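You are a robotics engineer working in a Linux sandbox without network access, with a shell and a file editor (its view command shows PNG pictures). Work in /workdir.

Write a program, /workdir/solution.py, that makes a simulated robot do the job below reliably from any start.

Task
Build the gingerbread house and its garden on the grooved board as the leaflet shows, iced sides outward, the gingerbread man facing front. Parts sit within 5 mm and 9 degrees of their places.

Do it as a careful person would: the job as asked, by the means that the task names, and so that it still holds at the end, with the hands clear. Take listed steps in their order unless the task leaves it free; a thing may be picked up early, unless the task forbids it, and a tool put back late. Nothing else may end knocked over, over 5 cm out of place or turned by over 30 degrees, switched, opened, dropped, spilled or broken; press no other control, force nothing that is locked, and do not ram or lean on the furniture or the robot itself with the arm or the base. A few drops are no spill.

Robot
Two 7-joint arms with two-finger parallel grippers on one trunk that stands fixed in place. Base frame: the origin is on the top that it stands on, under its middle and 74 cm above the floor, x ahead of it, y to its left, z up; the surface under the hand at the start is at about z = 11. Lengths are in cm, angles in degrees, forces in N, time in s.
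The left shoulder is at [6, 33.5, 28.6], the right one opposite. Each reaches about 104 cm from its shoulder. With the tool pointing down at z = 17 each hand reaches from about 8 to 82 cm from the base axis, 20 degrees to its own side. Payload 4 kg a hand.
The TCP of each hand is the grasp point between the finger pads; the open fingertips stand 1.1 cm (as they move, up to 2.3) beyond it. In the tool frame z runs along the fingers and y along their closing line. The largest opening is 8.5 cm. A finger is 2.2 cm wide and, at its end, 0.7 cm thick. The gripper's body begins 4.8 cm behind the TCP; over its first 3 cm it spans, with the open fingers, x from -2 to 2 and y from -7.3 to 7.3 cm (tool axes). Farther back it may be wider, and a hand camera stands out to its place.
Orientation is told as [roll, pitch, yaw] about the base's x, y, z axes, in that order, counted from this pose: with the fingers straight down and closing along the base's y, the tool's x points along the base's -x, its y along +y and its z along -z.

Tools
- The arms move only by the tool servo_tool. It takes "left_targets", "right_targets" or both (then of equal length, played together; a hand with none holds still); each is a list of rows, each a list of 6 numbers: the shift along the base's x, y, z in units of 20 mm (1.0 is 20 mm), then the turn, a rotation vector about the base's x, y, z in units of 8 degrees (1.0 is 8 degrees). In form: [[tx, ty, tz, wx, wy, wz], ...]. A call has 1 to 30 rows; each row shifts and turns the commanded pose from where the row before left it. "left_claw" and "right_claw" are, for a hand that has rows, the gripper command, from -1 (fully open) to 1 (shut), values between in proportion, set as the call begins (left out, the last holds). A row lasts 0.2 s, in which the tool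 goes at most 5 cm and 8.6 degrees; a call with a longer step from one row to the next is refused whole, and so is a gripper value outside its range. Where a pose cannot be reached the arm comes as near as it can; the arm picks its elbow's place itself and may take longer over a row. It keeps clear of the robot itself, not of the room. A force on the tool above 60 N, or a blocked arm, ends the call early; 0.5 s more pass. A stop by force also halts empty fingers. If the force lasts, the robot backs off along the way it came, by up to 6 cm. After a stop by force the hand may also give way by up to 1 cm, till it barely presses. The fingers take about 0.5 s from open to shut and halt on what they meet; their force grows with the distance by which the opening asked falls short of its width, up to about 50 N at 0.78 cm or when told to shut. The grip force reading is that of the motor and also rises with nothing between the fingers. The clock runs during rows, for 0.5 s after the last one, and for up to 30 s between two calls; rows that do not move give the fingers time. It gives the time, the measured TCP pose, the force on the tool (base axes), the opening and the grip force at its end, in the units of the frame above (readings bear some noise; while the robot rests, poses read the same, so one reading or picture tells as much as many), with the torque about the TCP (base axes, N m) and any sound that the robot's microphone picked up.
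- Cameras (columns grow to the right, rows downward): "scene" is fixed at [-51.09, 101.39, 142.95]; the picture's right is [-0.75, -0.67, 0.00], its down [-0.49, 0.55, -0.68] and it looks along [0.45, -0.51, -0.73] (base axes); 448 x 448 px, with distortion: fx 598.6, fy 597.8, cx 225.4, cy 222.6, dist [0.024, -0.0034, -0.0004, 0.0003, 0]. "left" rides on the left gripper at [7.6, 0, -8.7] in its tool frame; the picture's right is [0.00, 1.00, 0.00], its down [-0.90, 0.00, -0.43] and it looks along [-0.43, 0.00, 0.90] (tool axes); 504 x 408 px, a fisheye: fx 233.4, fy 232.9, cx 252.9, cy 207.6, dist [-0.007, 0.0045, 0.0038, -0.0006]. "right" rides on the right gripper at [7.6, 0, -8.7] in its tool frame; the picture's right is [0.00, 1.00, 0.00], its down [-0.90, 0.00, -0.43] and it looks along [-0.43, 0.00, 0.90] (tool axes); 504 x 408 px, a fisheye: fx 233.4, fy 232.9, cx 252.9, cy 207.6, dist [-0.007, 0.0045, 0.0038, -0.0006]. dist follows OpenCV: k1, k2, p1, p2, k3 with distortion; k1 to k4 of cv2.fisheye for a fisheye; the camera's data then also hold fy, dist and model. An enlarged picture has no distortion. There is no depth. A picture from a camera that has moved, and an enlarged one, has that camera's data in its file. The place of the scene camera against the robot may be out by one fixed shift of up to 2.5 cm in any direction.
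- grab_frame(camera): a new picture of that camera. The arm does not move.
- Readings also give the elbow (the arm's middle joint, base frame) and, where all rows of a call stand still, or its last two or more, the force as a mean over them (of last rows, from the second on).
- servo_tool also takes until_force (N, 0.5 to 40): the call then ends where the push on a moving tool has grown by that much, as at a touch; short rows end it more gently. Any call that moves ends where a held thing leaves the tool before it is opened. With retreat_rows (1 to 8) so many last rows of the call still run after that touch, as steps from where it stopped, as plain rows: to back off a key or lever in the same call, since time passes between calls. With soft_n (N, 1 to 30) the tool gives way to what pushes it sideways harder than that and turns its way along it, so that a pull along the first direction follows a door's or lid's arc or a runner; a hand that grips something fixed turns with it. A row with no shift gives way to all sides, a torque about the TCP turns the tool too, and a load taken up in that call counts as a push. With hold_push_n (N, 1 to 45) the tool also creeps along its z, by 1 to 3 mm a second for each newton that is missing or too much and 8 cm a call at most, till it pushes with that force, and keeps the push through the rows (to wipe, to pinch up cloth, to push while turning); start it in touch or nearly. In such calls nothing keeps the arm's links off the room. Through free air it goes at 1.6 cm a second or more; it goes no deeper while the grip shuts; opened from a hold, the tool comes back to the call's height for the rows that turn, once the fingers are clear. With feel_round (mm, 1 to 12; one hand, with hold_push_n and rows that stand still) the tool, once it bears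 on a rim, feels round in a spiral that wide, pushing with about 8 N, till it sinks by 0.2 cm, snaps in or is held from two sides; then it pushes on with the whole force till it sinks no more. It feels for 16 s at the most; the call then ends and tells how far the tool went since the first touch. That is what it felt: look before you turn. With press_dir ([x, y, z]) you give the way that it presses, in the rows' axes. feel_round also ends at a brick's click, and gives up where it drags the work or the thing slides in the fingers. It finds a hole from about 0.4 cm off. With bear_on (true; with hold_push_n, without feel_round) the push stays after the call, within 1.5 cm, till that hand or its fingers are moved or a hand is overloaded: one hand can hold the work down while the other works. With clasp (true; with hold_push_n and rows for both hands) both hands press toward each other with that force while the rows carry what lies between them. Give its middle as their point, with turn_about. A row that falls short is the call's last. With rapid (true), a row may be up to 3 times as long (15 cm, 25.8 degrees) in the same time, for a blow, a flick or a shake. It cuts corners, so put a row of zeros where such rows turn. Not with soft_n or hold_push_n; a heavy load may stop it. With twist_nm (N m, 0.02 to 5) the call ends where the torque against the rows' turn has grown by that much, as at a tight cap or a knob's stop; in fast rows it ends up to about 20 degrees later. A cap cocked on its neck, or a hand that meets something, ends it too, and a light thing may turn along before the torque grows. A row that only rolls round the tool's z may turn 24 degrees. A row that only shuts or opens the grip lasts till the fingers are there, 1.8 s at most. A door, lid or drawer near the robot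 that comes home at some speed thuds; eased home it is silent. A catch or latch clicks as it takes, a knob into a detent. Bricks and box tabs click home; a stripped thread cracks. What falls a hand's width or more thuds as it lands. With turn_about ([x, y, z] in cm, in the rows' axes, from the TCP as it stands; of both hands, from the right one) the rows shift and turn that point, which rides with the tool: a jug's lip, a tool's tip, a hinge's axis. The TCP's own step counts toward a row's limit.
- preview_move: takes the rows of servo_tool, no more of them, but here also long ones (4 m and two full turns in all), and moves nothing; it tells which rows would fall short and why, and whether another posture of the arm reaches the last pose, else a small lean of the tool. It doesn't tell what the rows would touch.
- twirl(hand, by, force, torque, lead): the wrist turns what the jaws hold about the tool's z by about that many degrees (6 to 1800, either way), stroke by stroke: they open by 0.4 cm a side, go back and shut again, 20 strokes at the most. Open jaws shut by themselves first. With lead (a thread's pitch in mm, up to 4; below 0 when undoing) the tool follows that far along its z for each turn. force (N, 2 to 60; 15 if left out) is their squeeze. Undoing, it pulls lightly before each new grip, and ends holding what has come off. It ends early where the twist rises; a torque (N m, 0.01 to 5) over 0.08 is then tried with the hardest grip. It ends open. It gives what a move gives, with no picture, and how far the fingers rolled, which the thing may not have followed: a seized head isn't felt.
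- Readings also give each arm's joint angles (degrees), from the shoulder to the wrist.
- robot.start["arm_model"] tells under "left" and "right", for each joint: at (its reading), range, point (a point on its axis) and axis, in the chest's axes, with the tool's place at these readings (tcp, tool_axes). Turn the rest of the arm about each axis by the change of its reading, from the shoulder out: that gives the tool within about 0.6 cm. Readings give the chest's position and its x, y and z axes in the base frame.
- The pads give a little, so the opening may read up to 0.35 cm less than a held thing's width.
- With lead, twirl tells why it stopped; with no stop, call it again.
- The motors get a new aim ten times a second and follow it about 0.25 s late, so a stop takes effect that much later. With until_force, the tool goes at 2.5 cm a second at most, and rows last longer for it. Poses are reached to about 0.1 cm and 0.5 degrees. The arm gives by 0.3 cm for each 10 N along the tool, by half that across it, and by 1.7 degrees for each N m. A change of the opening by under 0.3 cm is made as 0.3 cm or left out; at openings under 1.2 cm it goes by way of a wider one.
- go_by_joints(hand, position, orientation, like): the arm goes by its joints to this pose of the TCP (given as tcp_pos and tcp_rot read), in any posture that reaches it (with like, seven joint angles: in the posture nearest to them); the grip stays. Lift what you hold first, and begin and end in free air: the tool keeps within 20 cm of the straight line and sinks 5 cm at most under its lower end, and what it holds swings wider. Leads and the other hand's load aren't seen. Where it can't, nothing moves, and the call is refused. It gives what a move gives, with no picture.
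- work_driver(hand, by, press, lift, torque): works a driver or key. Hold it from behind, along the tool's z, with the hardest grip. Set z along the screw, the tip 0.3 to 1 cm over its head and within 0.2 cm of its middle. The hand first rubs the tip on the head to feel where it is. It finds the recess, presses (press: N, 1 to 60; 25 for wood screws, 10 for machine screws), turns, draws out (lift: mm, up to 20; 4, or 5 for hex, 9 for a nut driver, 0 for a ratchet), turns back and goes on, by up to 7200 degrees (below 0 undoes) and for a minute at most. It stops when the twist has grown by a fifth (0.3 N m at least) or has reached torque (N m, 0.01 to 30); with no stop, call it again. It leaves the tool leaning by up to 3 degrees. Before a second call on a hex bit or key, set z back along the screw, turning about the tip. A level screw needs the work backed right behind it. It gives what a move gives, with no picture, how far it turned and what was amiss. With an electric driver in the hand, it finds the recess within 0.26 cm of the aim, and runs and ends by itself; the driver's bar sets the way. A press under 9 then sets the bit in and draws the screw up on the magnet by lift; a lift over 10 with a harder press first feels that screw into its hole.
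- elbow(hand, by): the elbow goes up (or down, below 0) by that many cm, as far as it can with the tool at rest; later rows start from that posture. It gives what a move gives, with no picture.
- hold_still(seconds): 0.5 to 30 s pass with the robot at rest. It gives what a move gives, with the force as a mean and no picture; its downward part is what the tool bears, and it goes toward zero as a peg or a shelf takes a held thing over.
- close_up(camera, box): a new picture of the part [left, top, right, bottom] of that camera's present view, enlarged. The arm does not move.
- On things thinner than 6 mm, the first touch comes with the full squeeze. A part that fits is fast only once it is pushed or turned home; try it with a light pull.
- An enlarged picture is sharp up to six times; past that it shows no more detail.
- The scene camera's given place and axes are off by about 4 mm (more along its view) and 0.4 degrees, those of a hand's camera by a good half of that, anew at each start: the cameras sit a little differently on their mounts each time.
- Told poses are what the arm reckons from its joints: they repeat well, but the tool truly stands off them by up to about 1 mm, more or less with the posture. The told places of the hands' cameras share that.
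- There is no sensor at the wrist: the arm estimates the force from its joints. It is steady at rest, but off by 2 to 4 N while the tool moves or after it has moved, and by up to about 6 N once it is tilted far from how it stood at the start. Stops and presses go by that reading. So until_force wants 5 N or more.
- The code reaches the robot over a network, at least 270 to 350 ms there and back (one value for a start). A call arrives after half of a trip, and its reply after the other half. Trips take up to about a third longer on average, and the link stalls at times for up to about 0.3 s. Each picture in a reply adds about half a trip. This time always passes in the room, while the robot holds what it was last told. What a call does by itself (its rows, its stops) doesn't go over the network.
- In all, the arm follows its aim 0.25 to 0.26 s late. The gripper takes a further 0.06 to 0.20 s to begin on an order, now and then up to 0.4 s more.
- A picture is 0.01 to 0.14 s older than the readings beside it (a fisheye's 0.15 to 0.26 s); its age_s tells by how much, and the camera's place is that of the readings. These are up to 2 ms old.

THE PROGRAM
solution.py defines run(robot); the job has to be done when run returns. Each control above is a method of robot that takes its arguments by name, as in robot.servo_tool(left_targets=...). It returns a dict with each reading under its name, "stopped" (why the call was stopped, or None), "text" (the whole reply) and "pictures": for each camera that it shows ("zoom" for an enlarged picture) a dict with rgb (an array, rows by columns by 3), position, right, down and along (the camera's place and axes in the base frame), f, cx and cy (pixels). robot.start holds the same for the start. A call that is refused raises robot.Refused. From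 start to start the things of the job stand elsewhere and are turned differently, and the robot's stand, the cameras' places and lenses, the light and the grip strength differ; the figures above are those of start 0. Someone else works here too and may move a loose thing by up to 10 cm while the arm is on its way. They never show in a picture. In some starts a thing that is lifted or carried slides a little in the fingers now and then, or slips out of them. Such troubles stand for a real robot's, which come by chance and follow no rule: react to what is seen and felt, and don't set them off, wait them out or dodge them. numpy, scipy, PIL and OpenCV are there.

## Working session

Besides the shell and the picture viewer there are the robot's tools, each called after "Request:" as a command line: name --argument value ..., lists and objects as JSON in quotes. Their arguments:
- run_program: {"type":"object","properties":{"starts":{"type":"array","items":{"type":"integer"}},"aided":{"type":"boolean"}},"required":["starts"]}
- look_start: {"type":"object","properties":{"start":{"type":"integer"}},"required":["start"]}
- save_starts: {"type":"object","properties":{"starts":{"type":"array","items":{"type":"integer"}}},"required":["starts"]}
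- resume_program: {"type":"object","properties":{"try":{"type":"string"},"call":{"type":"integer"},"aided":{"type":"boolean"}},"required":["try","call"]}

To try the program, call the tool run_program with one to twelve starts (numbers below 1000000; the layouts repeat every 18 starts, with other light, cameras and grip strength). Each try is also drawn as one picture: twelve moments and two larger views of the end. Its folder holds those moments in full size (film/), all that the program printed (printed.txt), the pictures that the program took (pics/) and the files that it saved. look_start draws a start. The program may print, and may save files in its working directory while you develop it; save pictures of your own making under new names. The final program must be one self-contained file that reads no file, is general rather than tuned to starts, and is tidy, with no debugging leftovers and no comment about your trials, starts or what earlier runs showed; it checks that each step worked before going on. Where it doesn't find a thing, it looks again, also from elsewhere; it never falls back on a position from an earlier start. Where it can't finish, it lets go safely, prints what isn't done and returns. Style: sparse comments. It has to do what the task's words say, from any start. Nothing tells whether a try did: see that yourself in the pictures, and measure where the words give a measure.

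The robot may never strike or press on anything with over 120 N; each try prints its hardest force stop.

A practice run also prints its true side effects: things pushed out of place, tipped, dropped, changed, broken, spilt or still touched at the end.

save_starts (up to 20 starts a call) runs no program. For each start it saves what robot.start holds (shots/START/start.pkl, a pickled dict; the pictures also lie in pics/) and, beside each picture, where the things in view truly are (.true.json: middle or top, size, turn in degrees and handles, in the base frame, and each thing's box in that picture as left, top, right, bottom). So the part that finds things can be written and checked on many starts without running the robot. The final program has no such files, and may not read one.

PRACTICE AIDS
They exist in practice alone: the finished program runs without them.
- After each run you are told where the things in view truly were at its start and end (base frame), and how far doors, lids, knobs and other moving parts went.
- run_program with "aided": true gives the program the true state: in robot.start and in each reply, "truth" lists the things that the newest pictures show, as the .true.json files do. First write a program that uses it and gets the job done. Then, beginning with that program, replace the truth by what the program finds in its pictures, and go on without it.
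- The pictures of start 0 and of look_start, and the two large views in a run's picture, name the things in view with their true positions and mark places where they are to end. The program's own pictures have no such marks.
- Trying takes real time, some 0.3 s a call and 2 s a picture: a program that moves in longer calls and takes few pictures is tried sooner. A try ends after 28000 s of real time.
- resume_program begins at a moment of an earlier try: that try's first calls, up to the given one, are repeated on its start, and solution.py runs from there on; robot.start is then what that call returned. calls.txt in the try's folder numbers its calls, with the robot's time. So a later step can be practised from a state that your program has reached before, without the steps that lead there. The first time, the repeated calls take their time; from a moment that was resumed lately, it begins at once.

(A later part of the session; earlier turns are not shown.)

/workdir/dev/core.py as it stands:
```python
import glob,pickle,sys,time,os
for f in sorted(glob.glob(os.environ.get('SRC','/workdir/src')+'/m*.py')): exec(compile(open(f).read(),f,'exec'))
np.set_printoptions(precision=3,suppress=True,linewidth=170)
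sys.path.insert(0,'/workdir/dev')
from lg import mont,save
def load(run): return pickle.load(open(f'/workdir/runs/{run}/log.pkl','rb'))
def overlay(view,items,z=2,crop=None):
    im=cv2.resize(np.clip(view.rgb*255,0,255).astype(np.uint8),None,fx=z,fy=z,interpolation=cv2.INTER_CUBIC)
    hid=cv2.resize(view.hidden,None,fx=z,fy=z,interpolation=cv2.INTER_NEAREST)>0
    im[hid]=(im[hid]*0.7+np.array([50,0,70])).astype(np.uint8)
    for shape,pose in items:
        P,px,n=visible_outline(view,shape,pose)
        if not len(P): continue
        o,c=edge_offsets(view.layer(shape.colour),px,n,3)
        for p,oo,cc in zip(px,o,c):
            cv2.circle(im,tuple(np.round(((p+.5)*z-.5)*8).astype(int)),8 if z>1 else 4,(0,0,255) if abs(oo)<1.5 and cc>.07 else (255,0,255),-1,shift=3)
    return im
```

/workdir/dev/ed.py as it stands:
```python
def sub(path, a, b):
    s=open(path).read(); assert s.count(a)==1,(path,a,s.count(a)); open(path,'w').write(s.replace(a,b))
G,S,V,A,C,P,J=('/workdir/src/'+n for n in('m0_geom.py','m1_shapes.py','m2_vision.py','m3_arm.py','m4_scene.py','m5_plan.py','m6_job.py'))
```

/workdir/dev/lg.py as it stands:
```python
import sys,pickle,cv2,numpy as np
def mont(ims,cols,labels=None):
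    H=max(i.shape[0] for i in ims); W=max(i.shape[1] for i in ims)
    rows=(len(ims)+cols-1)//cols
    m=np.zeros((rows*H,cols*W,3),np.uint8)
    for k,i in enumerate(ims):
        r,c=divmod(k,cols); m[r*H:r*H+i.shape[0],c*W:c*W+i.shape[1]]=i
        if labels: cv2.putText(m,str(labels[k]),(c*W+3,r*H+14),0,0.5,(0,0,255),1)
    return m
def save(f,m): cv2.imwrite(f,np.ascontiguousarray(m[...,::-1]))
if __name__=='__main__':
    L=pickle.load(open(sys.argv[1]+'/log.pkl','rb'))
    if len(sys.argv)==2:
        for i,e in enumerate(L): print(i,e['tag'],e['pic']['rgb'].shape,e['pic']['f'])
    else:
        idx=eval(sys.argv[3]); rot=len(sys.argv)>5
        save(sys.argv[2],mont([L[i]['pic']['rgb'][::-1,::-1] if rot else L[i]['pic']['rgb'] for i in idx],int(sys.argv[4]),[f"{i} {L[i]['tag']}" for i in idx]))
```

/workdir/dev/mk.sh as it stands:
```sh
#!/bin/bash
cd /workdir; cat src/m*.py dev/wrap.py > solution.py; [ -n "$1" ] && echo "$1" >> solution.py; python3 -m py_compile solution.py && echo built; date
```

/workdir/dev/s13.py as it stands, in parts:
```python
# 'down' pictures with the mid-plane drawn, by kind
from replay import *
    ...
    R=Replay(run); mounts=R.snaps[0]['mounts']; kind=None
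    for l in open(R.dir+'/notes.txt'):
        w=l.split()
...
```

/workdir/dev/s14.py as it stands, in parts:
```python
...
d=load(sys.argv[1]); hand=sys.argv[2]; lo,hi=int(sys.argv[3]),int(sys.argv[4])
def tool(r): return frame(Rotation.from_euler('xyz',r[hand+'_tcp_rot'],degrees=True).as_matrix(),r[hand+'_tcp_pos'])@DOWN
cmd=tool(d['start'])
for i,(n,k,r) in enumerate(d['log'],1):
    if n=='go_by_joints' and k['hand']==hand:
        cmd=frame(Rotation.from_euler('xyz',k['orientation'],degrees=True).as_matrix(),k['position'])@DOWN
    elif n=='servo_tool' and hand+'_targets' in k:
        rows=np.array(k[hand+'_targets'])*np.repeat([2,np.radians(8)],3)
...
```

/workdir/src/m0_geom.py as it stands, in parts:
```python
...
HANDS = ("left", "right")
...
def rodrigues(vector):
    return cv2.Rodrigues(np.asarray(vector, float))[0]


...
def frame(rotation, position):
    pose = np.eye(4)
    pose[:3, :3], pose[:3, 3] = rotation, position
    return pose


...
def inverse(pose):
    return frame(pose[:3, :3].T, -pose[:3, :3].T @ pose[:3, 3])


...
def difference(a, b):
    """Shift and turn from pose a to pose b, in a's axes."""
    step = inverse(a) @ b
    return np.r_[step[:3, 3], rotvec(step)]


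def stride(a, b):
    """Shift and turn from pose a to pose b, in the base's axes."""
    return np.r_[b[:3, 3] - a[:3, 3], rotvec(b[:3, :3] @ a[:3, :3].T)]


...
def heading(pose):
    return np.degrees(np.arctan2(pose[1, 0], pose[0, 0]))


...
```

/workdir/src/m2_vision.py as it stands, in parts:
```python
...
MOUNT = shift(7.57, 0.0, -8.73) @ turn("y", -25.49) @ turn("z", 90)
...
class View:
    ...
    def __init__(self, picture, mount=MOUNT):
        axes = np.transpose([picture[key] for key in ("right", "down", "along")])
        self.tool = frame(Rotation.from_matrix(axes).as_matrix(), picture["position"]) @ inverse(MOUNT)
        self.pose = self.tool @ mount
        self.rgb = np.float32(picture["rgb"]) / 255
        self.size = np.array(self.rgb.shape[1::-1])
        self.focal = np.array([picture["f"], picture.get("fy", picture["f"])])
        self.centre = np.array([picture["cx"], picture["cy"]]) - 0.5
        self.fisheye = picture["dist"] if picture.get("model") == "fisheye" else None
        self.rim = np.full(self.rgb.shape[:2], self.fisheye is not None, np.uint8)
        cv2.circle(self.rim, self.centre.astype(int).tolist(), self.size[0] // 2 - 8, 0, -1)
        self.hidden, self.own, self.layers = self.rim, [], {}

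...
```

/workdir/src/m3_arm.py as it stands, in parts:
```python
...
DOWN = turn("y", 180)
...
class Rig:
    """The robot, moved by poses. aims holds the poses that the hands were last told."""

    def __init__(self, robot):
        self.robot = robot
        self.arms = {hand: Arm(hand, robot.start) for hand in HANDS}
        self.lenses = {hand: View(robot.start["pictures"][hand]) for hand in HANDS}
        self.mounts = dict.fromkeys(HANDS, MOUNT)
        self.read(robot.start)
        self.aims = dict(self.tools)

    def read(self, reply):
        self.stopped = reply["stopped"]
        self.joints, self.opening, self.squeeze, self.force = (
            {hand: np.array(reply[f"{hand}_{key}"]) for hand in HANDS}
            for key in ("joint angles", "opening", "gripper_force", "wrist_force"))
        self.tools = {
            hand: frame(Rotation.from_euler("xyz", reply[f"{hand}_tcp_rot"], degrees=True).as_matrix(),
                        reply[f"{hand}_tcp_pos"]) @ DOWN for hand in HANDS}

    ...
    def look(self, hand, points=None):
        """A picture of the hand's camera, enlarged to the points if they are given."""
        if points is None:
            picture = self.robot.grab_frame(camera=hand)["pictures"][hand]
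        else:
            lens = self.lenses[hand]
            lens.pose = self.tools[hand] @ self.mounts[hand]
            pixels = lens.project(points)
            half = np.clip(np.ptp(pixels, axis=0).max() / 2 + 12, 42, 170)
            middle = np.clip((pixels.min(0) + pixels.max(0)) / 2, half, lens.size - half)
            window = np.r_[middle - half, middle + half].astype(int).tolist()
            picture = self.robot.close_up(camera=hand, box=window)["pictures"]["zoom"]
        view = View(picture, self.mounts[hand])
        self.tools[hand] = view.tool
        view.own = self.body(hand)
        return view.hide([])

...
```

```bash
cd /workdir; cat > dev/s15.py <<'E'
from core import *
rowsout=[]
for run in sorted(glob.glob('runs/024_*')):
    d=load(run[5:]); notes=open(run+'/notes.txt').read().splitlines()
    downs=[int(l.split()[0]) for l in notes if ' down ' in l]
    cmd={h:None for h in HANDS}
    def tool(r,hand): return frame(Rotation.from_euler('xyz',r[hand+'_tcp_rot'],degrees=True).as_matrix(),r[hand+'_tcp_pos'])@DOWN
    cmd={h:tool(d['start'],h) for h in HANDS}; C=[]
    for i,(n,k,r) in enumerate(d['log'],1):
        for hand in HANDS:
            if n=='go_by_joints' and k['hand']==hand: cmd[hand]=frame(Rotation.from_euler('xyz',k['orientation'],degrees=True).as_matrix(),k['position'])@DOWN
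            elif n=='servo_tool' and hand+'_targets' in k:
                for w in np.array(k[hand+'_targets'])*np.repeat([2,np.radians(8)],3): cmd[hand]=frame(rodrigues(w[3:])@cmd[hand][:3,:3],cmd[hand][:3,3]+w[:3])
        C.append(dict(cmd))
    for i in downs:
        n,k,r=d['log'][i-1]; hand=k['camera']; p=r['pictures']['zoom']
        cam=frame(np.c_[p['right'],p['down'],p['along']],p['position'])
        c=C[i-1][hand]
        e0=difference(c,tool(d['log'][i-2][2],hand)); e1=difference(c,cam@inverse(MOUNT)); e2=difference(c,tool(d['log'][i][2],hand))
        nd=[l for l in notes if l.startswith(f'{i} ') and ' down ' in l][0]
        a=float(nd.split('(')[1].split()[1])
        rowsout.append((e0[1],e1[1],e2[1],a,e0[0],e1[0],e2[0]))
R=np.array(rowsout); print(R[:25]); print(R.std(0), R.mean(0)); print(np.corrcoef(R.T))
E
python3 dev/s15.py; sed -n 1,60p src/m2_vision.py
```

```text
[[ 0.028 -0.041  0.018 -0.05   0.11   0.044  0.086]
 [ 0.035  0.063 -0.025  0.07  -0.045 -0.015 -0.062]
 [ 0.005 -0.033  0.005 -0.04  -0.021 -0.069 -0.023]
 [ 0.012  0.014  0.022 -0.01  -0.062 -0.103 -0.04 ]
 [ 0.022  0.027  0.022  0.    -0.015 -0.049 -0.007]
 [ 0.008 -0.01  -0.001 -0.03  -0.005 -0.044  0.001]
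 [ 0.035  0.049  0.014  0.03  -0.007 -0.048  0.013]
 [-0.016 -0.    -0.046  0.02  -0.056 -0.012 -0.039]
 [ 0.016 -0.019  0.026 -0.03   0.021  0.001  0.031]
 [ 0.007  0.071 -0.003  0.09  -0.01   0.001 -0.014]
 [-0.007 -0.028  0.012 -0.04   0.003  0.007  0.013]
 [-0.036  0.008 -0.006 -0.    -0.017 -0.08  -0.002]
 [-0.032  0.005 -0.032  0.01  -0.062 -0.103 -0.052]
 [-0.017  0.029 -0.037  0.07  -0.017 -0.104 -0.007]
 [-0.034  0.056 -0.036  0.07   0.06   0.023  0.05 ]
 [-0.063  0.042 -0.055  0.06   0.022 -0.001  0.039]
 [ 0.017  0.076 -0.021  0.09   0.002 -0.015  0.009]
 [-0.042  0.053 -0.042  0.1    0.012  0.033  0.022]
 [-0.008  0.043 -0.018  0.04  -0.019 -0.124 -0.021]
 [-0.039 -0.01  -0.019  0.02   0.038 -0.076  0.042]
 [-0.06  -0.08  -0.05  -0.07   0.114  0.212  0.107]
 [ 0.054  0.061  0.043  0.03   0.019  0.102  0.008]
 [ 0.024  0.093  0.004  0.08   0.04   0.047  0.01 ]
 [-0.062 -0.115 -0.012 -0.07  -0.097 -0.158 -0.083]
 [-0.018  0.039 -0.018  0.05  -0.091 -0.058 -0.067]]
[0.041 0.057 0.038 0.059 0.053 0.072 0.047] [ 0.002  0.008  0.     0.006 -0.01  -0.017 -0.006]
[[ 1.     0.266  0.858 -0.138  0.141  0.173  0.196]
 [ 0.266  1.    -0.027  0.874  0.038  0.205 -0.04 ]
 [ 0.858 -0.027  1.    -0.42   0.187  0.142  0.267]
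 [-0.138  0.874 -0.42   1.    -0.049  0.064 -0.177]
 [ 0.141  0.038  0.187 -0.049  1.     0.643  0.924]
 [ 0.173  0.205  0.142  0.064  0.643  1.     0.557]
 [ 0.196 -0.04   0.267 -0.177  0.924  0.557  1.   ]]


# ---------------------------------------------------------------- vision

MOUNT = shift(7.57, 0.0, -8.73) @ turn("y", -25.49) @ turn("z", 90)

COLOURS = {
    "white": lambda r, g, b: np.minimum(np.minimum(r, g), b),
    "biscuit": lambda r, g, b: (2 * r - g - b) / (r + g + b + 0.12),
    "red": lambda r, g, b: (r - 2 * g + b) / (r + g + b + 0.12),
}


class View:
    """A picture with its lens and the place of its camera."""

    def __init__(self, picture, mount=MOUNT):
        axes = np.transpose([picture[key] for key in ("right", "down", "along")])
        self.tool = frame(Rotation.from_matrix(axes).as_matrix(), picture["position"]) @ inverse(MOUNT)
        self.pose = self.tool @ mount
        self.rgb = np.float32(picture["rgb"]) / 255
        self.size = np.array(self.rgb.shape[1::-1])
        self.focal = np.array([picture["f"], picture.get("fy", picture["f"])])
        self.centre = np.array([picture["cx"], picture["cy"]]) - 0.5
        self.fisheye = picture["dist"] if picture.get("model") == "fisheye" else None
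        self.rim = np.full(self.rgb.shape[:2], self.fisheye is not None, np.uint8)
        cv2.circle(self.rim, self.centre.astype(int).tolist(), self.size[0] // 2 - 8, 0, -1)
        self.hidden, self.own, self.layers = self.rim, [], {}

    def project(self, points):
        local = (points - self.pose[:3, 3]) @ self.pose[:3, :3]
        if self.fisheye is None:
            return local[..., :2] / np.maximum(local[..., 2:], 0.5) * self.focal + self.centre
        radius = np.linalg.norm(local[..., :2], axis=-1, keepdims=True) + 1e-9
        angle = np.arctan2(radius, local[..., 2:])
        bent = angle * np.polyval([*self.fisheye[::-1], 1.0], np.minimum(angle, 1.3) ** 2)
        return local[..., :2] / radius * bent * self.focal + self.centre

    def scale(self, points):
        """Pixels to the centimetre at the points."""
        return self.focal[0] / np.linalg.norm(points - self.pose[:3, 3], axis=-1)

    def layer(self, colour):
        if colour not in self.layers:
            self.layers[colour] = COLOURS[colour](*cv2.split(cv2.GaussianBlur(self.rgb, (0, 0), 0.8)))
        return self.layers[colour]

    def paint(self, polygons, pose, depth=np.inf):
        mask = np.zeros_like(self.rim)
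        points = carry(pose, np.concatenate(polygons))
        sight = points - self.pose[:3, 3]
        ahead = (sight @ self.pose[:3, 2] > 1.0) & (np.linalg.norm(sight, axis=1) < depth)
        pixels = np.round(np.clip(self.project(points), -4000, 4000) * 8).astype(np.int32)
        ends = np.cumsum([len(polygon) for polygon in polygons])
        for first, last in zip([0, *ends], ends):
            if ahead[first:last].any():
                cv2.fillPoly(mask, [pixels[first:last][ahead[first:last]]], 1, shift=3)
        return mask

    def hide(self, solids, margin=3, part=None):
```

```bash
cd /workdir; python3 - <<'E'
import pickle
d=pickle.load(open('runs/024_start43/log.pkl','rb'))
for i in (28,29,30):
    n,k,r=d['log'][i-1]; print(n,{a:b for a,b in r.items() if a not in('truth','text')}); print(r['text'][:900]);print()
E
```

```text
servo_tool {'stopped': None, 'time_s': 65.3, 'left_tcp_pos': [13.29, 26.67, 4.64], 'left_tcp_rot': [0.0, -45.1, 90.2], 'left_wrist_force': [-0.1, -0.9, 1.8], 'left_moment': [0.01, -0.32, 0.06], 'left_opening': 2.0, 'left_gripper_force': 0.0, 'left_joint angles': [53.4, 51.2, -29.7, 135.1, 35.1, 53.2, -28.4], 'left_elbow': [25.89, 7.2, 55.21], 'right_tcp_pos': [22.87, -22.16, 33.16], 'right_tcp_rot': [0.1, -35.1, 116.8], 'right_wrist_force': [0.1, -0.4, 0.6], 'right_moment': [0.04, -0.22, 0.0], 'right_opening': 8.49, 'right_gripper_force': 0.0, 'right_joint angles': [-14.8, -4.8, -2.9, 117.3, -26.8, 91.2, -46.0], 'right_elbow': [2.48, -32.62, 70.5], "left joints allow a turn about the tool's z of": [260.0, -220.0], 'chest position': [-0.0, -0.01, 28.59], 'chest axes': [[1.0, 0.0, 0.0], [0.0, 1.0, 0.0], [0.0, 0.0, 1.0]], 'pictures': {}}
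time_s: 65.3
left_tcp_pos: [13.29, 26.67, 4.64]
left_tcp_rot: [0.0, -45.1, 90.2]
left_wrist_force: [-0.1, -0.9, 1.8]
left_moment: [0.01, -0.32, 0.06]
left_opening: 2.0
left_gripper_force: 0.0
left_joint angles: [53.4, 51.2, -29.7, 135.1, 35.1, 53.2, -28.4]
left_elbow: [25.89, 7.2, 55.21]
right_tcp_pos: [22.87, -22.16, 33.16]
right_tcp_rot: [0.1, -35.1, 116.8]
right_wrist_force: [0.1, -0.4, 0.6]
right_moment: [0.04, -0.22, 0.0]
right_opening: 8.49
right_gripper_force: 0.0
right_joint angles: [-14.8, -4.8, -2.9, 117.3, -26.8, 91.2, -46.0]
right_elbow: [2.48, -32.62, 70.5]
left joints allow a turn about the tool's z of: [260.0, -220.0]
chest position: [-0.0, -0.01, 28.59]
chest axes: [[1.0, 0.0, 0.0], [0.0, 1.0, 0.0], [0.0, 0.0, 1.0]]

close_up {'stopped': None, '5.69 times; it has an f, cx and cy of its own': '', 'pictures': {'zoom': {'position': array([13.26, 15.09,  5.44]), 'right': array([-1.0e+00, -4.5e-03, -4.0e-04]), 'down': array([-0.0018,  0.3328,  0.943 ]), 'along': array([-0.0042,  0.943 , -0.3328]), 'f': 1327.4, 'cx': 251.4, 'cy': 20.3, 'age_s': 0.228}}}
5.69 times; it has an f, cx and cy of its own

servo_tool {'stopped': None, 'time_s': 67.5, 'left_tcp_pos': [13.37, 26.69, 4.64], 'left_tcp_rot': [-0.1, -45.1, 90.3], 'left_wrist_force': [1.4, -1.7, 1.3], 'left_mean force': [0.68, -1.66, 1.34], 'left_moment': [0.16, -0.28, 0.03], 'left_opening': 0.71, 'left_gripper_force': 3.9, 'left_joint angles': [53.4, 51.1, -29.6, 135.2, 35.2, 53.1, -28.4], 'left_elbow': [25.89, 7.29, 55.29], 'right_tcp_pos': [22.87, -22.16, 33.16], 'right_tcp_rot': [0.1, -35.1, 116.8], 'right_wrist_force': [0.2, -0.4, 0.6], 'right_mean force': [0.17, -0.42, 0.64], 'right_moment': [0.05, -0.2, 0.01], 'right_opening': 8.49, 'right_gripper_force': 0.1, 'right_joint angles': [-14.8, -4.8, -2.9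, 117.3, -26.8, 91.2, -46.0], 'right_elbow': [2.48, -32.62, 70.5], "left joints allow a turn about the tool's z of": [260.0, -220.0], 'chest position': [-0.0, -0.01, 28.59], 'chest axes': [[1.0, 0.0, 0.0], [0.0, 1.0, 0.0], [0.0, 0.0, 1.0]], 'pictures': {}}
time_s: 67.5
left_tcp_pos: [13.37, 26.69, 4.64]
left_tcp_rot: [-0.1, -45.1, 90.3]
left_wrist_force: [1.4, -1.7, 1.3]
left_mean force: [0.68, -1.66, 1.34]
left_moment: [0.16, -0.28, 0.03]
left_opening: 0.71
left_gripper_force: 3.9
left_joint angles: [53.4, 51.1, -29.6, 135.2, 35.2, 53.1, -28.4]
left_elbow: [25.89, 7.29, 55.29]
right_tcp_pos: [22.87, -22.16, 33.16]
right_tcp_rot: [0.1, -35.1, 116.8]
right_wrist_force: [0.2, -0.4, 0.6]
right_mean force: [0.17, -0.42, 0.64]
right_moment: [0.05, -0.2, 0.01]
right_opening: 8.49
right_gripper_force: 0.1
right_joint angles: [-14.8, -4.8, -2.9, 117.3, -26.8, 91.2, -46.0]
right_elbow: [2.48, -32.62, 70.5]
left joints allow a turn about the tool's z of: [260.0, -220.0]
chest position: [-0.0, -0.01, 28.59]
chest axes: [[1.0, 0.0, 0.0], [0.0, 1.0, 0.0], [0.0, 0.0, 1.0]]
```

```bash
cd /workdir; cat > dev/s16.py <<'E'
from core import *
from collections import defaultdict
out=defaultdict(list)
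def tool(r,hand): return frame(Rotation.from_euler('xyz',r[hand+'_tcp_rot'],degrees=True).as_matrix(),r[hand+'_tcp_pos'])@DOWN
for run in sorted(glob.glob('runs/024_*'))+sorted(glob.glob('runs/021_*')):
    d=load(run[5:]); L=d['log']
    for i,(n,k,r) in enumerate(L):
        if n in('grab_frame','close_up') and L[i-1][0]=='servo_tool':
            hand=k['camera']; p=list(r['pictures'].values())[0]
            cam=frame(np.c_[p['right'],p['down'],p['along']],p['position'])
            kk=L[i-1][1]
            mode='idle' if hand+'_targets' not in kk else 'rest' if not np.any(kk[hand+'_targets'][-1]) else 'slow' if np.linalg.norm(kk[hand+'_targets'][-1])<0.15 else 'fast'
            e=difference(tool(L[i-1][2],hand),cam@inverse(MOUNT)); e[3:]=np.degrees(e[3:])
            out[mode,n].append(e)
for k,v in out.items():
    v=np.array(v); print(k,len(v),v.mean(0),v.std(0))
E
python3 dev/s16.py
```

```text
('rest', 'grab_frame') 933 [-0.003  0.002 -0.002 -0.     0.018  0.003] [0.057 0.06  0.035 0.064 0.067 0.062]
('rest', 'close_up') 78 [-0.013 -0.002  0.004 -0.01   0.032  0.008] [0.057 0.058 0.036 0.058 0.061 0.058]
('fast', 'close_up') 60 [-0.007  0.006 -0.015 -0.022  0.044 -0.026] [0.055 0.061 0.042 0.069 0.059 0.045]
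('idle', 'grab_frame') 29 [ 0.033 -0.019  0.011  0.03   0.021  0.001] [0.065 0.044 0.029 0.062 0.035 0.049]
('slow', 'grab_frame') 195 [-0.006  0.007  0.001  0.001  0.006  0.007] [0.055 0.059 0.036 0.059 0.062 0.049]
('fast', 'grab_frame') 148 [-0.001 -0.004  0.015 -0.002 -0.014  0.002] [0.057 0.058 0.04  0.065 0.059 0.052]
('idle', 'close_up') 26 [ 0.004 -0.008  0.027 -0.006  0.028  0.005] [0.061 0.057 0.029 0.052 0.06  0.048]
```

```bash
cd /workdir; cat > dev/s17.py <<'E'
from core import *
def tool(r,hand): return frame(Rotation.from_euler('xyz',r[hand+'_tcp_rot'],degrees=True).as_matrix(),r[hand+'_tcp_pos'])@DOWN
for run in sys.argv[1:]:
    d=load(run); L=d['log']; last=None
    for H in HANDS:
      print(run,H)
      p=d['start']['pictures'][H]; cam=frame(np.c_[p['right'],p['down'],p['along']],p['position'])
      print('start', difference(tool(d['start'],H),cam@inverse(MOUNT))[:3])
      c=0
      for i,(n,k,r) in enumerate(L):
        if 'left_tcp_pos' in r: last=r
        if n in('grab_frame','close_up') and k['camera']==H:
            hand=k['camera']; p=list(r['pictures'].values())[0]
            cam=frame(np.c_[p['right'],p['down'],p['along']],p['position'])
            t=tool(last,hand); e=difference(t,cam@inverse(MOUNT)); s=stride(t,cam@inverse(MOUNT))
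            print(i+1,n[:4],e[:3],np.degrees(e[3:]),'base',s[:3],'at',t[:3,3].round(0), 'yaw',round(heading(t)))
            c+=1
            if c>22: break
E
python3 dev/s17.py 021_start43
```

```text
021_start43 left
start [ 0.065 -0.035  0.017]
4 grab [-0.08   0.048  0.057] [ 0.008  0.004 -0.002] base [-0.08  -0.048 -0.057] at [42. 19. 38.] yaw 0
7 grab [0.059 0.076 0.022] [ 0.009 -0.006 -0.107] base [-0.076 -0.059 -0.023] at [22. 25. 32.] yaw -90
10 grab [-0.086 -0.072  0.04 ] [ 0.058 -0.026  0.047] base [-0.071 -0.093 -0.021] at [22. 23. 30.] yaw 90
21 clos [-0.081 -0.025  0.07 ] [0.002 0.052 0.036] base [-0.07  -0.084 -0.01 ] at [23. 10. 33.] yaw 63
22 clos [-0.081 -0.024  0.07 ] [0.003 0.051 0.034] base [-0.07  -0.084 -0.01 ] at [23. 10. 33.] yaw 63
25 clos [-0.078 -0.039  0.067] [0.007 0.051 0.041] base [-0.081 -0.074 -0.01 ] at [23. 10. 33.] yaw 63
33 clos [-0.078 -0.039  0.067] [0.007 0.051 0.041] base [-0.081 -0.074 -0.01 ] at [23. 10. 33.] yaw 63
38 clos [-0.08  -0.029  0.056] [0.001 0.053 0.043] base [-0.07  -0.074 -0.   ] at [23. 10. 33.] yaw 63
41 grab [0.035 0.065 0.031] [ 0.036  0.002 -0.056] base [-0.065 -0.038 -0.026] at [ 23. -34.  18.] yaw -90
43 grab [0.065 0.108 0.014] [ 0.027 -0.009  0.022] base [-0.108 -0.066 -0.005] at [ 23. -34.  12.] yaw -90
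49 grab [-0.098  0.065  0.012] [ 0.026  0.045 -0.064] base [-0.098 -0.065 -0.012] at [15. -6. 26.] yaw 0
54 grab [ 0.072 -0.083  0.013] [ 0.063 -0.019 -0.045] base [-0.071 -0.085 -0.002] at [25. -1. 10.] yaw -178
57 grab [ 0.087 -0.075  0.034] [-0.023 -0.03  -0.018] base [-0.089 -0.078 -0.02 ] at [26. -1. 10.] yaw -179
63 grab [ 0.08  -0.055 -0.017] [-0.017 -0.054  0.007] base [-0.074 -0.057  0.03 ] at [26. -1.  8.] yaw -178
68 grab [ 0.084 -0.106 -0.   ] [-0.013  0.019  0.014] base [-0.08  -0.108  0.013] at [27. -1. 13.] yaw -178
81 clos [-0.064 -0.016  0.064] [-0.063 -0.068 -0.068] base [-0.055 -0.072 -0.016] at [23. 10. 33.] yaw 63
82 clos [-0.064 -0.017  0.064] [-0.056 -0.069 -0.067] base [-0.056 -0.072 -0.016] at [23. 10. 33.] yaw 63
86 clos [-0.091 -0.029  0.096] [-0.002  0.036  0.011] base [-0.085 -0.102 -0.027] at [23. 10. 33.] yaw 63
89 clos [-0.091 -0.029  0.096] [-0.003  0.034  0.01 ] base [-0.085 -0.102 -0.026] at [23. 10. 33.] yaw 63
95 clos [-0.091 -0.029  0.096] [-0.002  0.034  0.011] base [-0.085 -0.102 -0.026] at [23. 10. 33.] yaw 63
100 clos [-0.091 -0.029  0.096] [-0.005  0.036  0.012] base [-0.085 -0.102 -0.027] at [23. 10. 33.] yaw 63
103 grab [ 0.05   0.126 -0.003] [ 0.057  0.045 -0.007] base [-0.125 -0.05  -0.01 ] at [29. 22. 18.] yaw -89
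105 grab [0.056 0.099 0.009] [0.029 0.039 0.02 ] base [-0.099 -0.052 -0.023] at [28. 22. 16.] yaw -90
021_start43 right
start [-0.106  0.028 -0.033]
5 grab [ 0.102 -0.008 -0.031] [-0.015  0.014  0.029] base [0.102 0.008 0.031] at [ 42. -19.  38.] yaw 0
8 grab [ 0.032  0.123 -0.032] [ 0.009 -0.045 -0.027] base [0.123 0.033 0.033] at [ 22. -34.  32.] yaw 90
11 grab [-0.048 -0.082 -0.04 ] [-0.029  0.043 -0.104] base [0.081 0.039 0.05 ] at [ 22. -32.  30.] yaw -90
13 grab [-0.023 -0.089 -0.048] [ 0.047  0.017 -0.045] base [0.09  0.023 0.048] at [ 29. -31.  17.] yaw -90
15 grab [-0.055 -0.091 -0.068] [ 0.017  0.012 -0.071] base [0.091 0.054 0.068] at [ 29. -31.  17.] yaw -90
20 grab [0.112 0.019 0.013] [0.004 0.019 0.029] base [ 0.112 -0.02  -0.013] at [15. -6. 28.] yaw 0
24 grab [ 0.002  0.084 -0.047] [-0.013  0.052 -0.026] base [0.084 0.003 0.046] at [31. -6. 14.] yaw 91
32 grab [ 0.015  0.111 -0.035] [ 0.025  0.028 -0.013] base [0.11  0.017 0.036] at [31. -6. 13.] yaw 91
39 clos [ 0.071 -0.024  0.02 ] [-0.012 -0.027 -0.037] base [ 0.071  0.024 -0.02 ] at [34. -6. 25.] yaw 0
50 clos [-0.018 -0.088 -0.057] [ 0.035  0.021 -0.061] base [0.087 0.024 0.057] at [ 23. -22.  33.] yaw -63
51 clos [-0.018 -0.089 -0.058] [ 0.03   0.016 -0.055] base [0.087 0.024 0.058] at [ 23. -22.  33.] yaw -63
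55 clos [-0.044 -0.093 -0.04 ] [ 0.031  0.017 -0.057] base [0.077 0.054 0.058] at [ 23. -22.  33.] yaw -63
58 clos [-0.043 -0.093 -0.039] [-0.069  0.019 -0.057] base [0.077 0.054 0.057] at [ 23. -22.  33.] yaw -63
64 clos [-0.043 -0.093 -0.039] [ 0.031  0.019 -0.057] base [0.077 0.054 0.057] at [ 23. -22.  33.] yaw -63
69 clos [-0.043 -0.093 -0.039] [ 0.034  0.019 -0.059] base [0.077 0.054 0.057] at [ 23. -22.  33.] yaw -63
72 grab [ 0.033  0.108 -0.   ] [-0.027 -0.05   0.007] base [0.108 0.033 0.   ] at [24. 28. 18.] yaw 90
74 grab [ 0.02   0.064 -0.053] [-0.013  0.029 -0.083] base [0.065 0.02  0.053] at [24. 28. 13.] yaw 90
80 grab [ 0.058 -0.049 -0.044] [ 0.054  0.019 -0.025] base [0.058 0.049 0.044] at [17. -6. 27.] yaw 0
85 grab [-0.071  0.04  -0.047] [-0.074 -0.01  -0.058] base [0.069 0.042 0.049] at [ 24. -11.  11.] yaw -179
88 grab [-0.099  0.042 -0.014] [-0.044 -0.03  -0.047] base [0.098 0.044 0.018] at [ 24. -11.  10.] yaw -179
94 grab [-0.062  0.028 -0.02 ] [-0.049 -0.055  0.032] base [0.06  0.029 0.024] at [ 24. -11.   9.] yaw -179
99 grab [-0.095 -0.006  0.025] [0.023 0.068 0.009] base [ 0.096 -0.003 -0.02 ] at [ 24. -11.  13.] yaw -179
111 clos [-0.032 -0.052 -0.034] [ 0.057 -0.025  0.013] base [0.044 0.029 0.046] at [ 23. -22.  33.] yaw -63
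```

```bash
cd /workdir/dev; python3 - <<'E'
from ed import *
sub(A,'''    """The robot, moved by poses. aims holds the poses that the hands were last told."""
''','''    """The robot, moved by poses. aims holds the poses that the hands were last told.

    The readings place a hand a little otherwise than its pictures do; bias brings them in line with the pictures.
    """
''')
sub(A,'''        self.read(robot.start)
''','''        self.bias = {hand: self.lenses[hand].tool[:3, 3] - robot.start[f"{hand}_tcp_pos"] for hand in HANDS}
        self.read(robot.start)
''')
sub(A,'''reply[f"{hand}_tcp_pos"]) @ DOWN for hand in HANDS}''','''reply[f"{hand}_tcp_pos"] + self.bias[hand]) @ DOWN for hand in HANDS}''')
sub(A,'''        self.tools[hand] = view.tool
''','''        self.bias[hand] += 0.2 * stride(self.tools[hand], view.tool)[:3]
        self.tools[hand] = view.tool
''')
E
cd ..; cat dev/u6.py; time python3 dev/u6.py "range(18)" 2>&1 | tail -40
```

```text
from core import *
from multiprocessing import Pool
S=pickle.load(open('dev/scenes.pkl','rb'))
def make(st):
    start=pickle.load(open(f'shots/{st}/start.pkl','rb')); arms={h:Arm(h,start) for h in HANDS}
    sc=Scene(arms); d=S[st]; sc.board,sc.leaflet,sc.racks=d['board'],d['leaflet'],d['racks']; sc.parts=[Part(k,p,h or 'table') for k,p,h in d['parts']]
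    return arms,sc,Planner(arms,sc)
def home(arms,pl):
    T={h:hand_at((42.0, SIDE[h] * 19.0, 38.0), 180) for h in HANDS}
    return {h:arms[h].toward(arms[h].posture(T[h]),T[h]) for h in HANDS}
def idx(pl,arms,h,q): 
    t=arms[h].forward(q[h])[0]; return int(np.argmin([np.linalg.norm(t-r) for r in pl.rests(h)]))
def sim(st):
    arms,sc,pl=make(st); q=home(arms,pl); out=[]; T=time.time(); rows=0
    for kind in PLACES:
        n=0
        while pl.vacancies(kind) and n<4:
            n+=1; t=time.time(); mark=''; r=None
            r=pl.plan(kind,q,pl.destinations)
            if not r: q=home(arms,pl); r=pl.plan(kind,q,pl.destinations); mark='J'
            if not r: r=pl.plan(kind,q,pl.asides); mark='A'
            if not r: out.append(f'{kind}:FAIL'); break
            p,trip=r; h=p.hand; o=OTHER[h]; g=p.grasp; held=inverse(g.pose); rm=min(pl.pick_room(p),pl.put_room(p))
            pl.spare=1.0; trip,q2=pl.fetching(p,q); pl.spare=0.0; i=idx(pl,arms,o,q2)
            if p.place.poses:
                t2=pl.warily(pl.trip,q2,h,Route([],0,[q2[h]])); q2=after(q2,t2) if t2 else q2; mark+='' if t2 else '?'
            k=idx(pl,arms,o,q2); t3=pl.warily(pl.bringing,p,q2,held); keys=pl.way_down(p,held)
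            if not t3: out.append(f'{kind}:NOBRING'); break
            q=after(q2,t3); j=idx(pl,arms,o,q); q[h]=pl.follow(h,q[h],paced([*keys[1:],backed(keys[-1])]))[-1]
            rows+=sum(max(len(x.poses) for x in m.values()) for m in trip+t3)
            p.part.pose=p.target
            if p.place.poses: p.part.place,p.part.home=p.place,'board'
            lean=np.degrees(np.arccos(-g.pose[2,2]))
            out.append(f"{kind[:2]}{h[0].upper()}{mark}"+(f"{lean:.0f}" if lean>1 else '')+('e' if g.width==7.2 else '')+(f'r{i}{k}{j}' if i or j or k else '')+(f'm{rm:.2f}' if rm<.3 else '')+(f"[{time.time()-t:.0f}s]" if time.time()-t>8 else '')+(f"x{(g.pose@shift(z=1))[0,3]:.1f}" if abs((g.pose@shift(z=1))[0,3])>.3 and g.width==THICK else '')+('' if pl.in_sight(p) else 'B')+(f"@{p.target[:2,3].round()}" if p.place is ON_TABLE else ''))
    return f"{st} {' '.join(out)} {rows} {time.time()-T:.0f}s"
if __name__=='__main__':
    with Pool(2) as P:
        for x in P.imap(sim,eval(sys.argv[1]) if len(sys.argv)>1 else range(18)): print(x,flush=True)
0 plR waR waL15x-1.0 doL doL8x0.4 roR roL12 chR loR8 loL8 upR8 upL maR feL22 feR22x1.4 poL15 poL30r103 657 22s
1 plR8 waR waL15x-1.0 doL doLx0.4 roL12 roR27 chR15 loR loL15 upR upL8 maR feR15 feL45x-2.6 poR poL15 672 27s
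2 plR waR waL15x-1.0 doL doL8x0.4 roL12 roR12 chR loR loL15 upR8 upL8 maR feR15 feL22 poR poL30r001 634 17s
3 plR waR waL15x-1.0 doL doL8x0.4 roL roR27 chR loR loL8 upL8 upR maR feR15 feL22 poR poL15 631 17s
4 plR waR waL15x-1.0 doL doLx0.4 roL roR12 chR loR loL15 upR upL8 maR feR15 feL30r001 poR poL30r001 650 16s
5 plR waR waL15x-1.0 doL doL8x0.4 roL12 roR27 chR loR loL15 upR upL8 maR feR15 feL22 poL15 poR15 681 16s
6 plR waR15 waL22 doL8r001 doL15x0.4 roR12 roL27 chR45 loRJ15 loL15 upL8r400 upR8r500 maR feR15r400 feL15r400x1.4 poR poL 774 27s
7 plR waL15r500 waRr400x-1.8 doL15r001 doRr401x0.4 roRr004 roL12r005 chRA34@[ 46. -46.] chRr001 loL15 loLr501 upR8r501 upRA45 upL8r401 maLr401B feR22r401x2.6 feRA37e feL8r401 poR15 poRA15r004@[ 46. -46.] poR 925 43s
8 plR waR waL15x-1.0 doL doL8x0.4 roL12 roR20 chR loR loL8 upR upL8 maR feR15 feL22 poR15 poL30r001 653 18s
9 plR waR waL15x-1.0 doL doL8x0.4 roL27 roR27 chR loR loL8 upL8 upR maR feR15 feL22 poR poL15 637 16s
10 plR waR waL15x-1.0 doL doL8x0.4 roL12 roR20 chR15 loR8 loL8 upL8r400 upR8r500 maR feL37r001 feL8r401 poL poR15 681 22s
11 plR waR waL15x-1.0 doL doL8x0.4 roL12 roR20 chR30 loR loL8 upR8 upL8 maR feR15 feL15 poR poL 653 21s
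12 plR waR waL15x-1.0 doL doL8x0.4 roL12 roR27 chR loL8 loR8 upR8 upL maR feL22 feR30r001x1.4 poR poL 665 30s
13 plR waR8 waL15x-1.0 doLr001 doL8x0.4 roRr003 roL20r004 chR loL8 loR15 upL8 upL8r501 maR feL30r001 feL15r501 poL poR15 763 37s
14 plRr001 waL15r500 waRr500x-1.8 doL15r001 doRr401x0.4 roR20 roL27 chRr001 loL15 loR37r001m0.30[25s] upR8r400 upRA45 upL8r400 maLr500 feRJ15r401[11s]x2.6 feRA37e feL8r401 poR15 poL 798 81s
15 plR waR waL15x-1.0 doL doLx0.4 roR12 roL27 chR loR loL15 upR8 upL8 maR feR15 feL30r001 poR poL15 670 32s
16 plR waR waL15x-1.0 doL doL8x0.4 roR12 roL27 chR loL loR8 upL8 upR8 maL15r300 feL22 feR15 poL poR15 624 35s
17 plR waR8 waL15x-1.0 doL doL8x0.4 roR roL chLr100 loR8 loL15 upR8 upL8 maR feL30r001 feR30r001x1.4 poL poR15 707 32s
real	4m28.854s
user	8m19.406s
sys	0m0.177s
```

```bash
cd /workdir; dev/mk.sh; mkdir -p dev/old025; cp src/m*.py dev/old025/
```

```text
built
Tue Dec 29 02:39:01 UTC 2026
```

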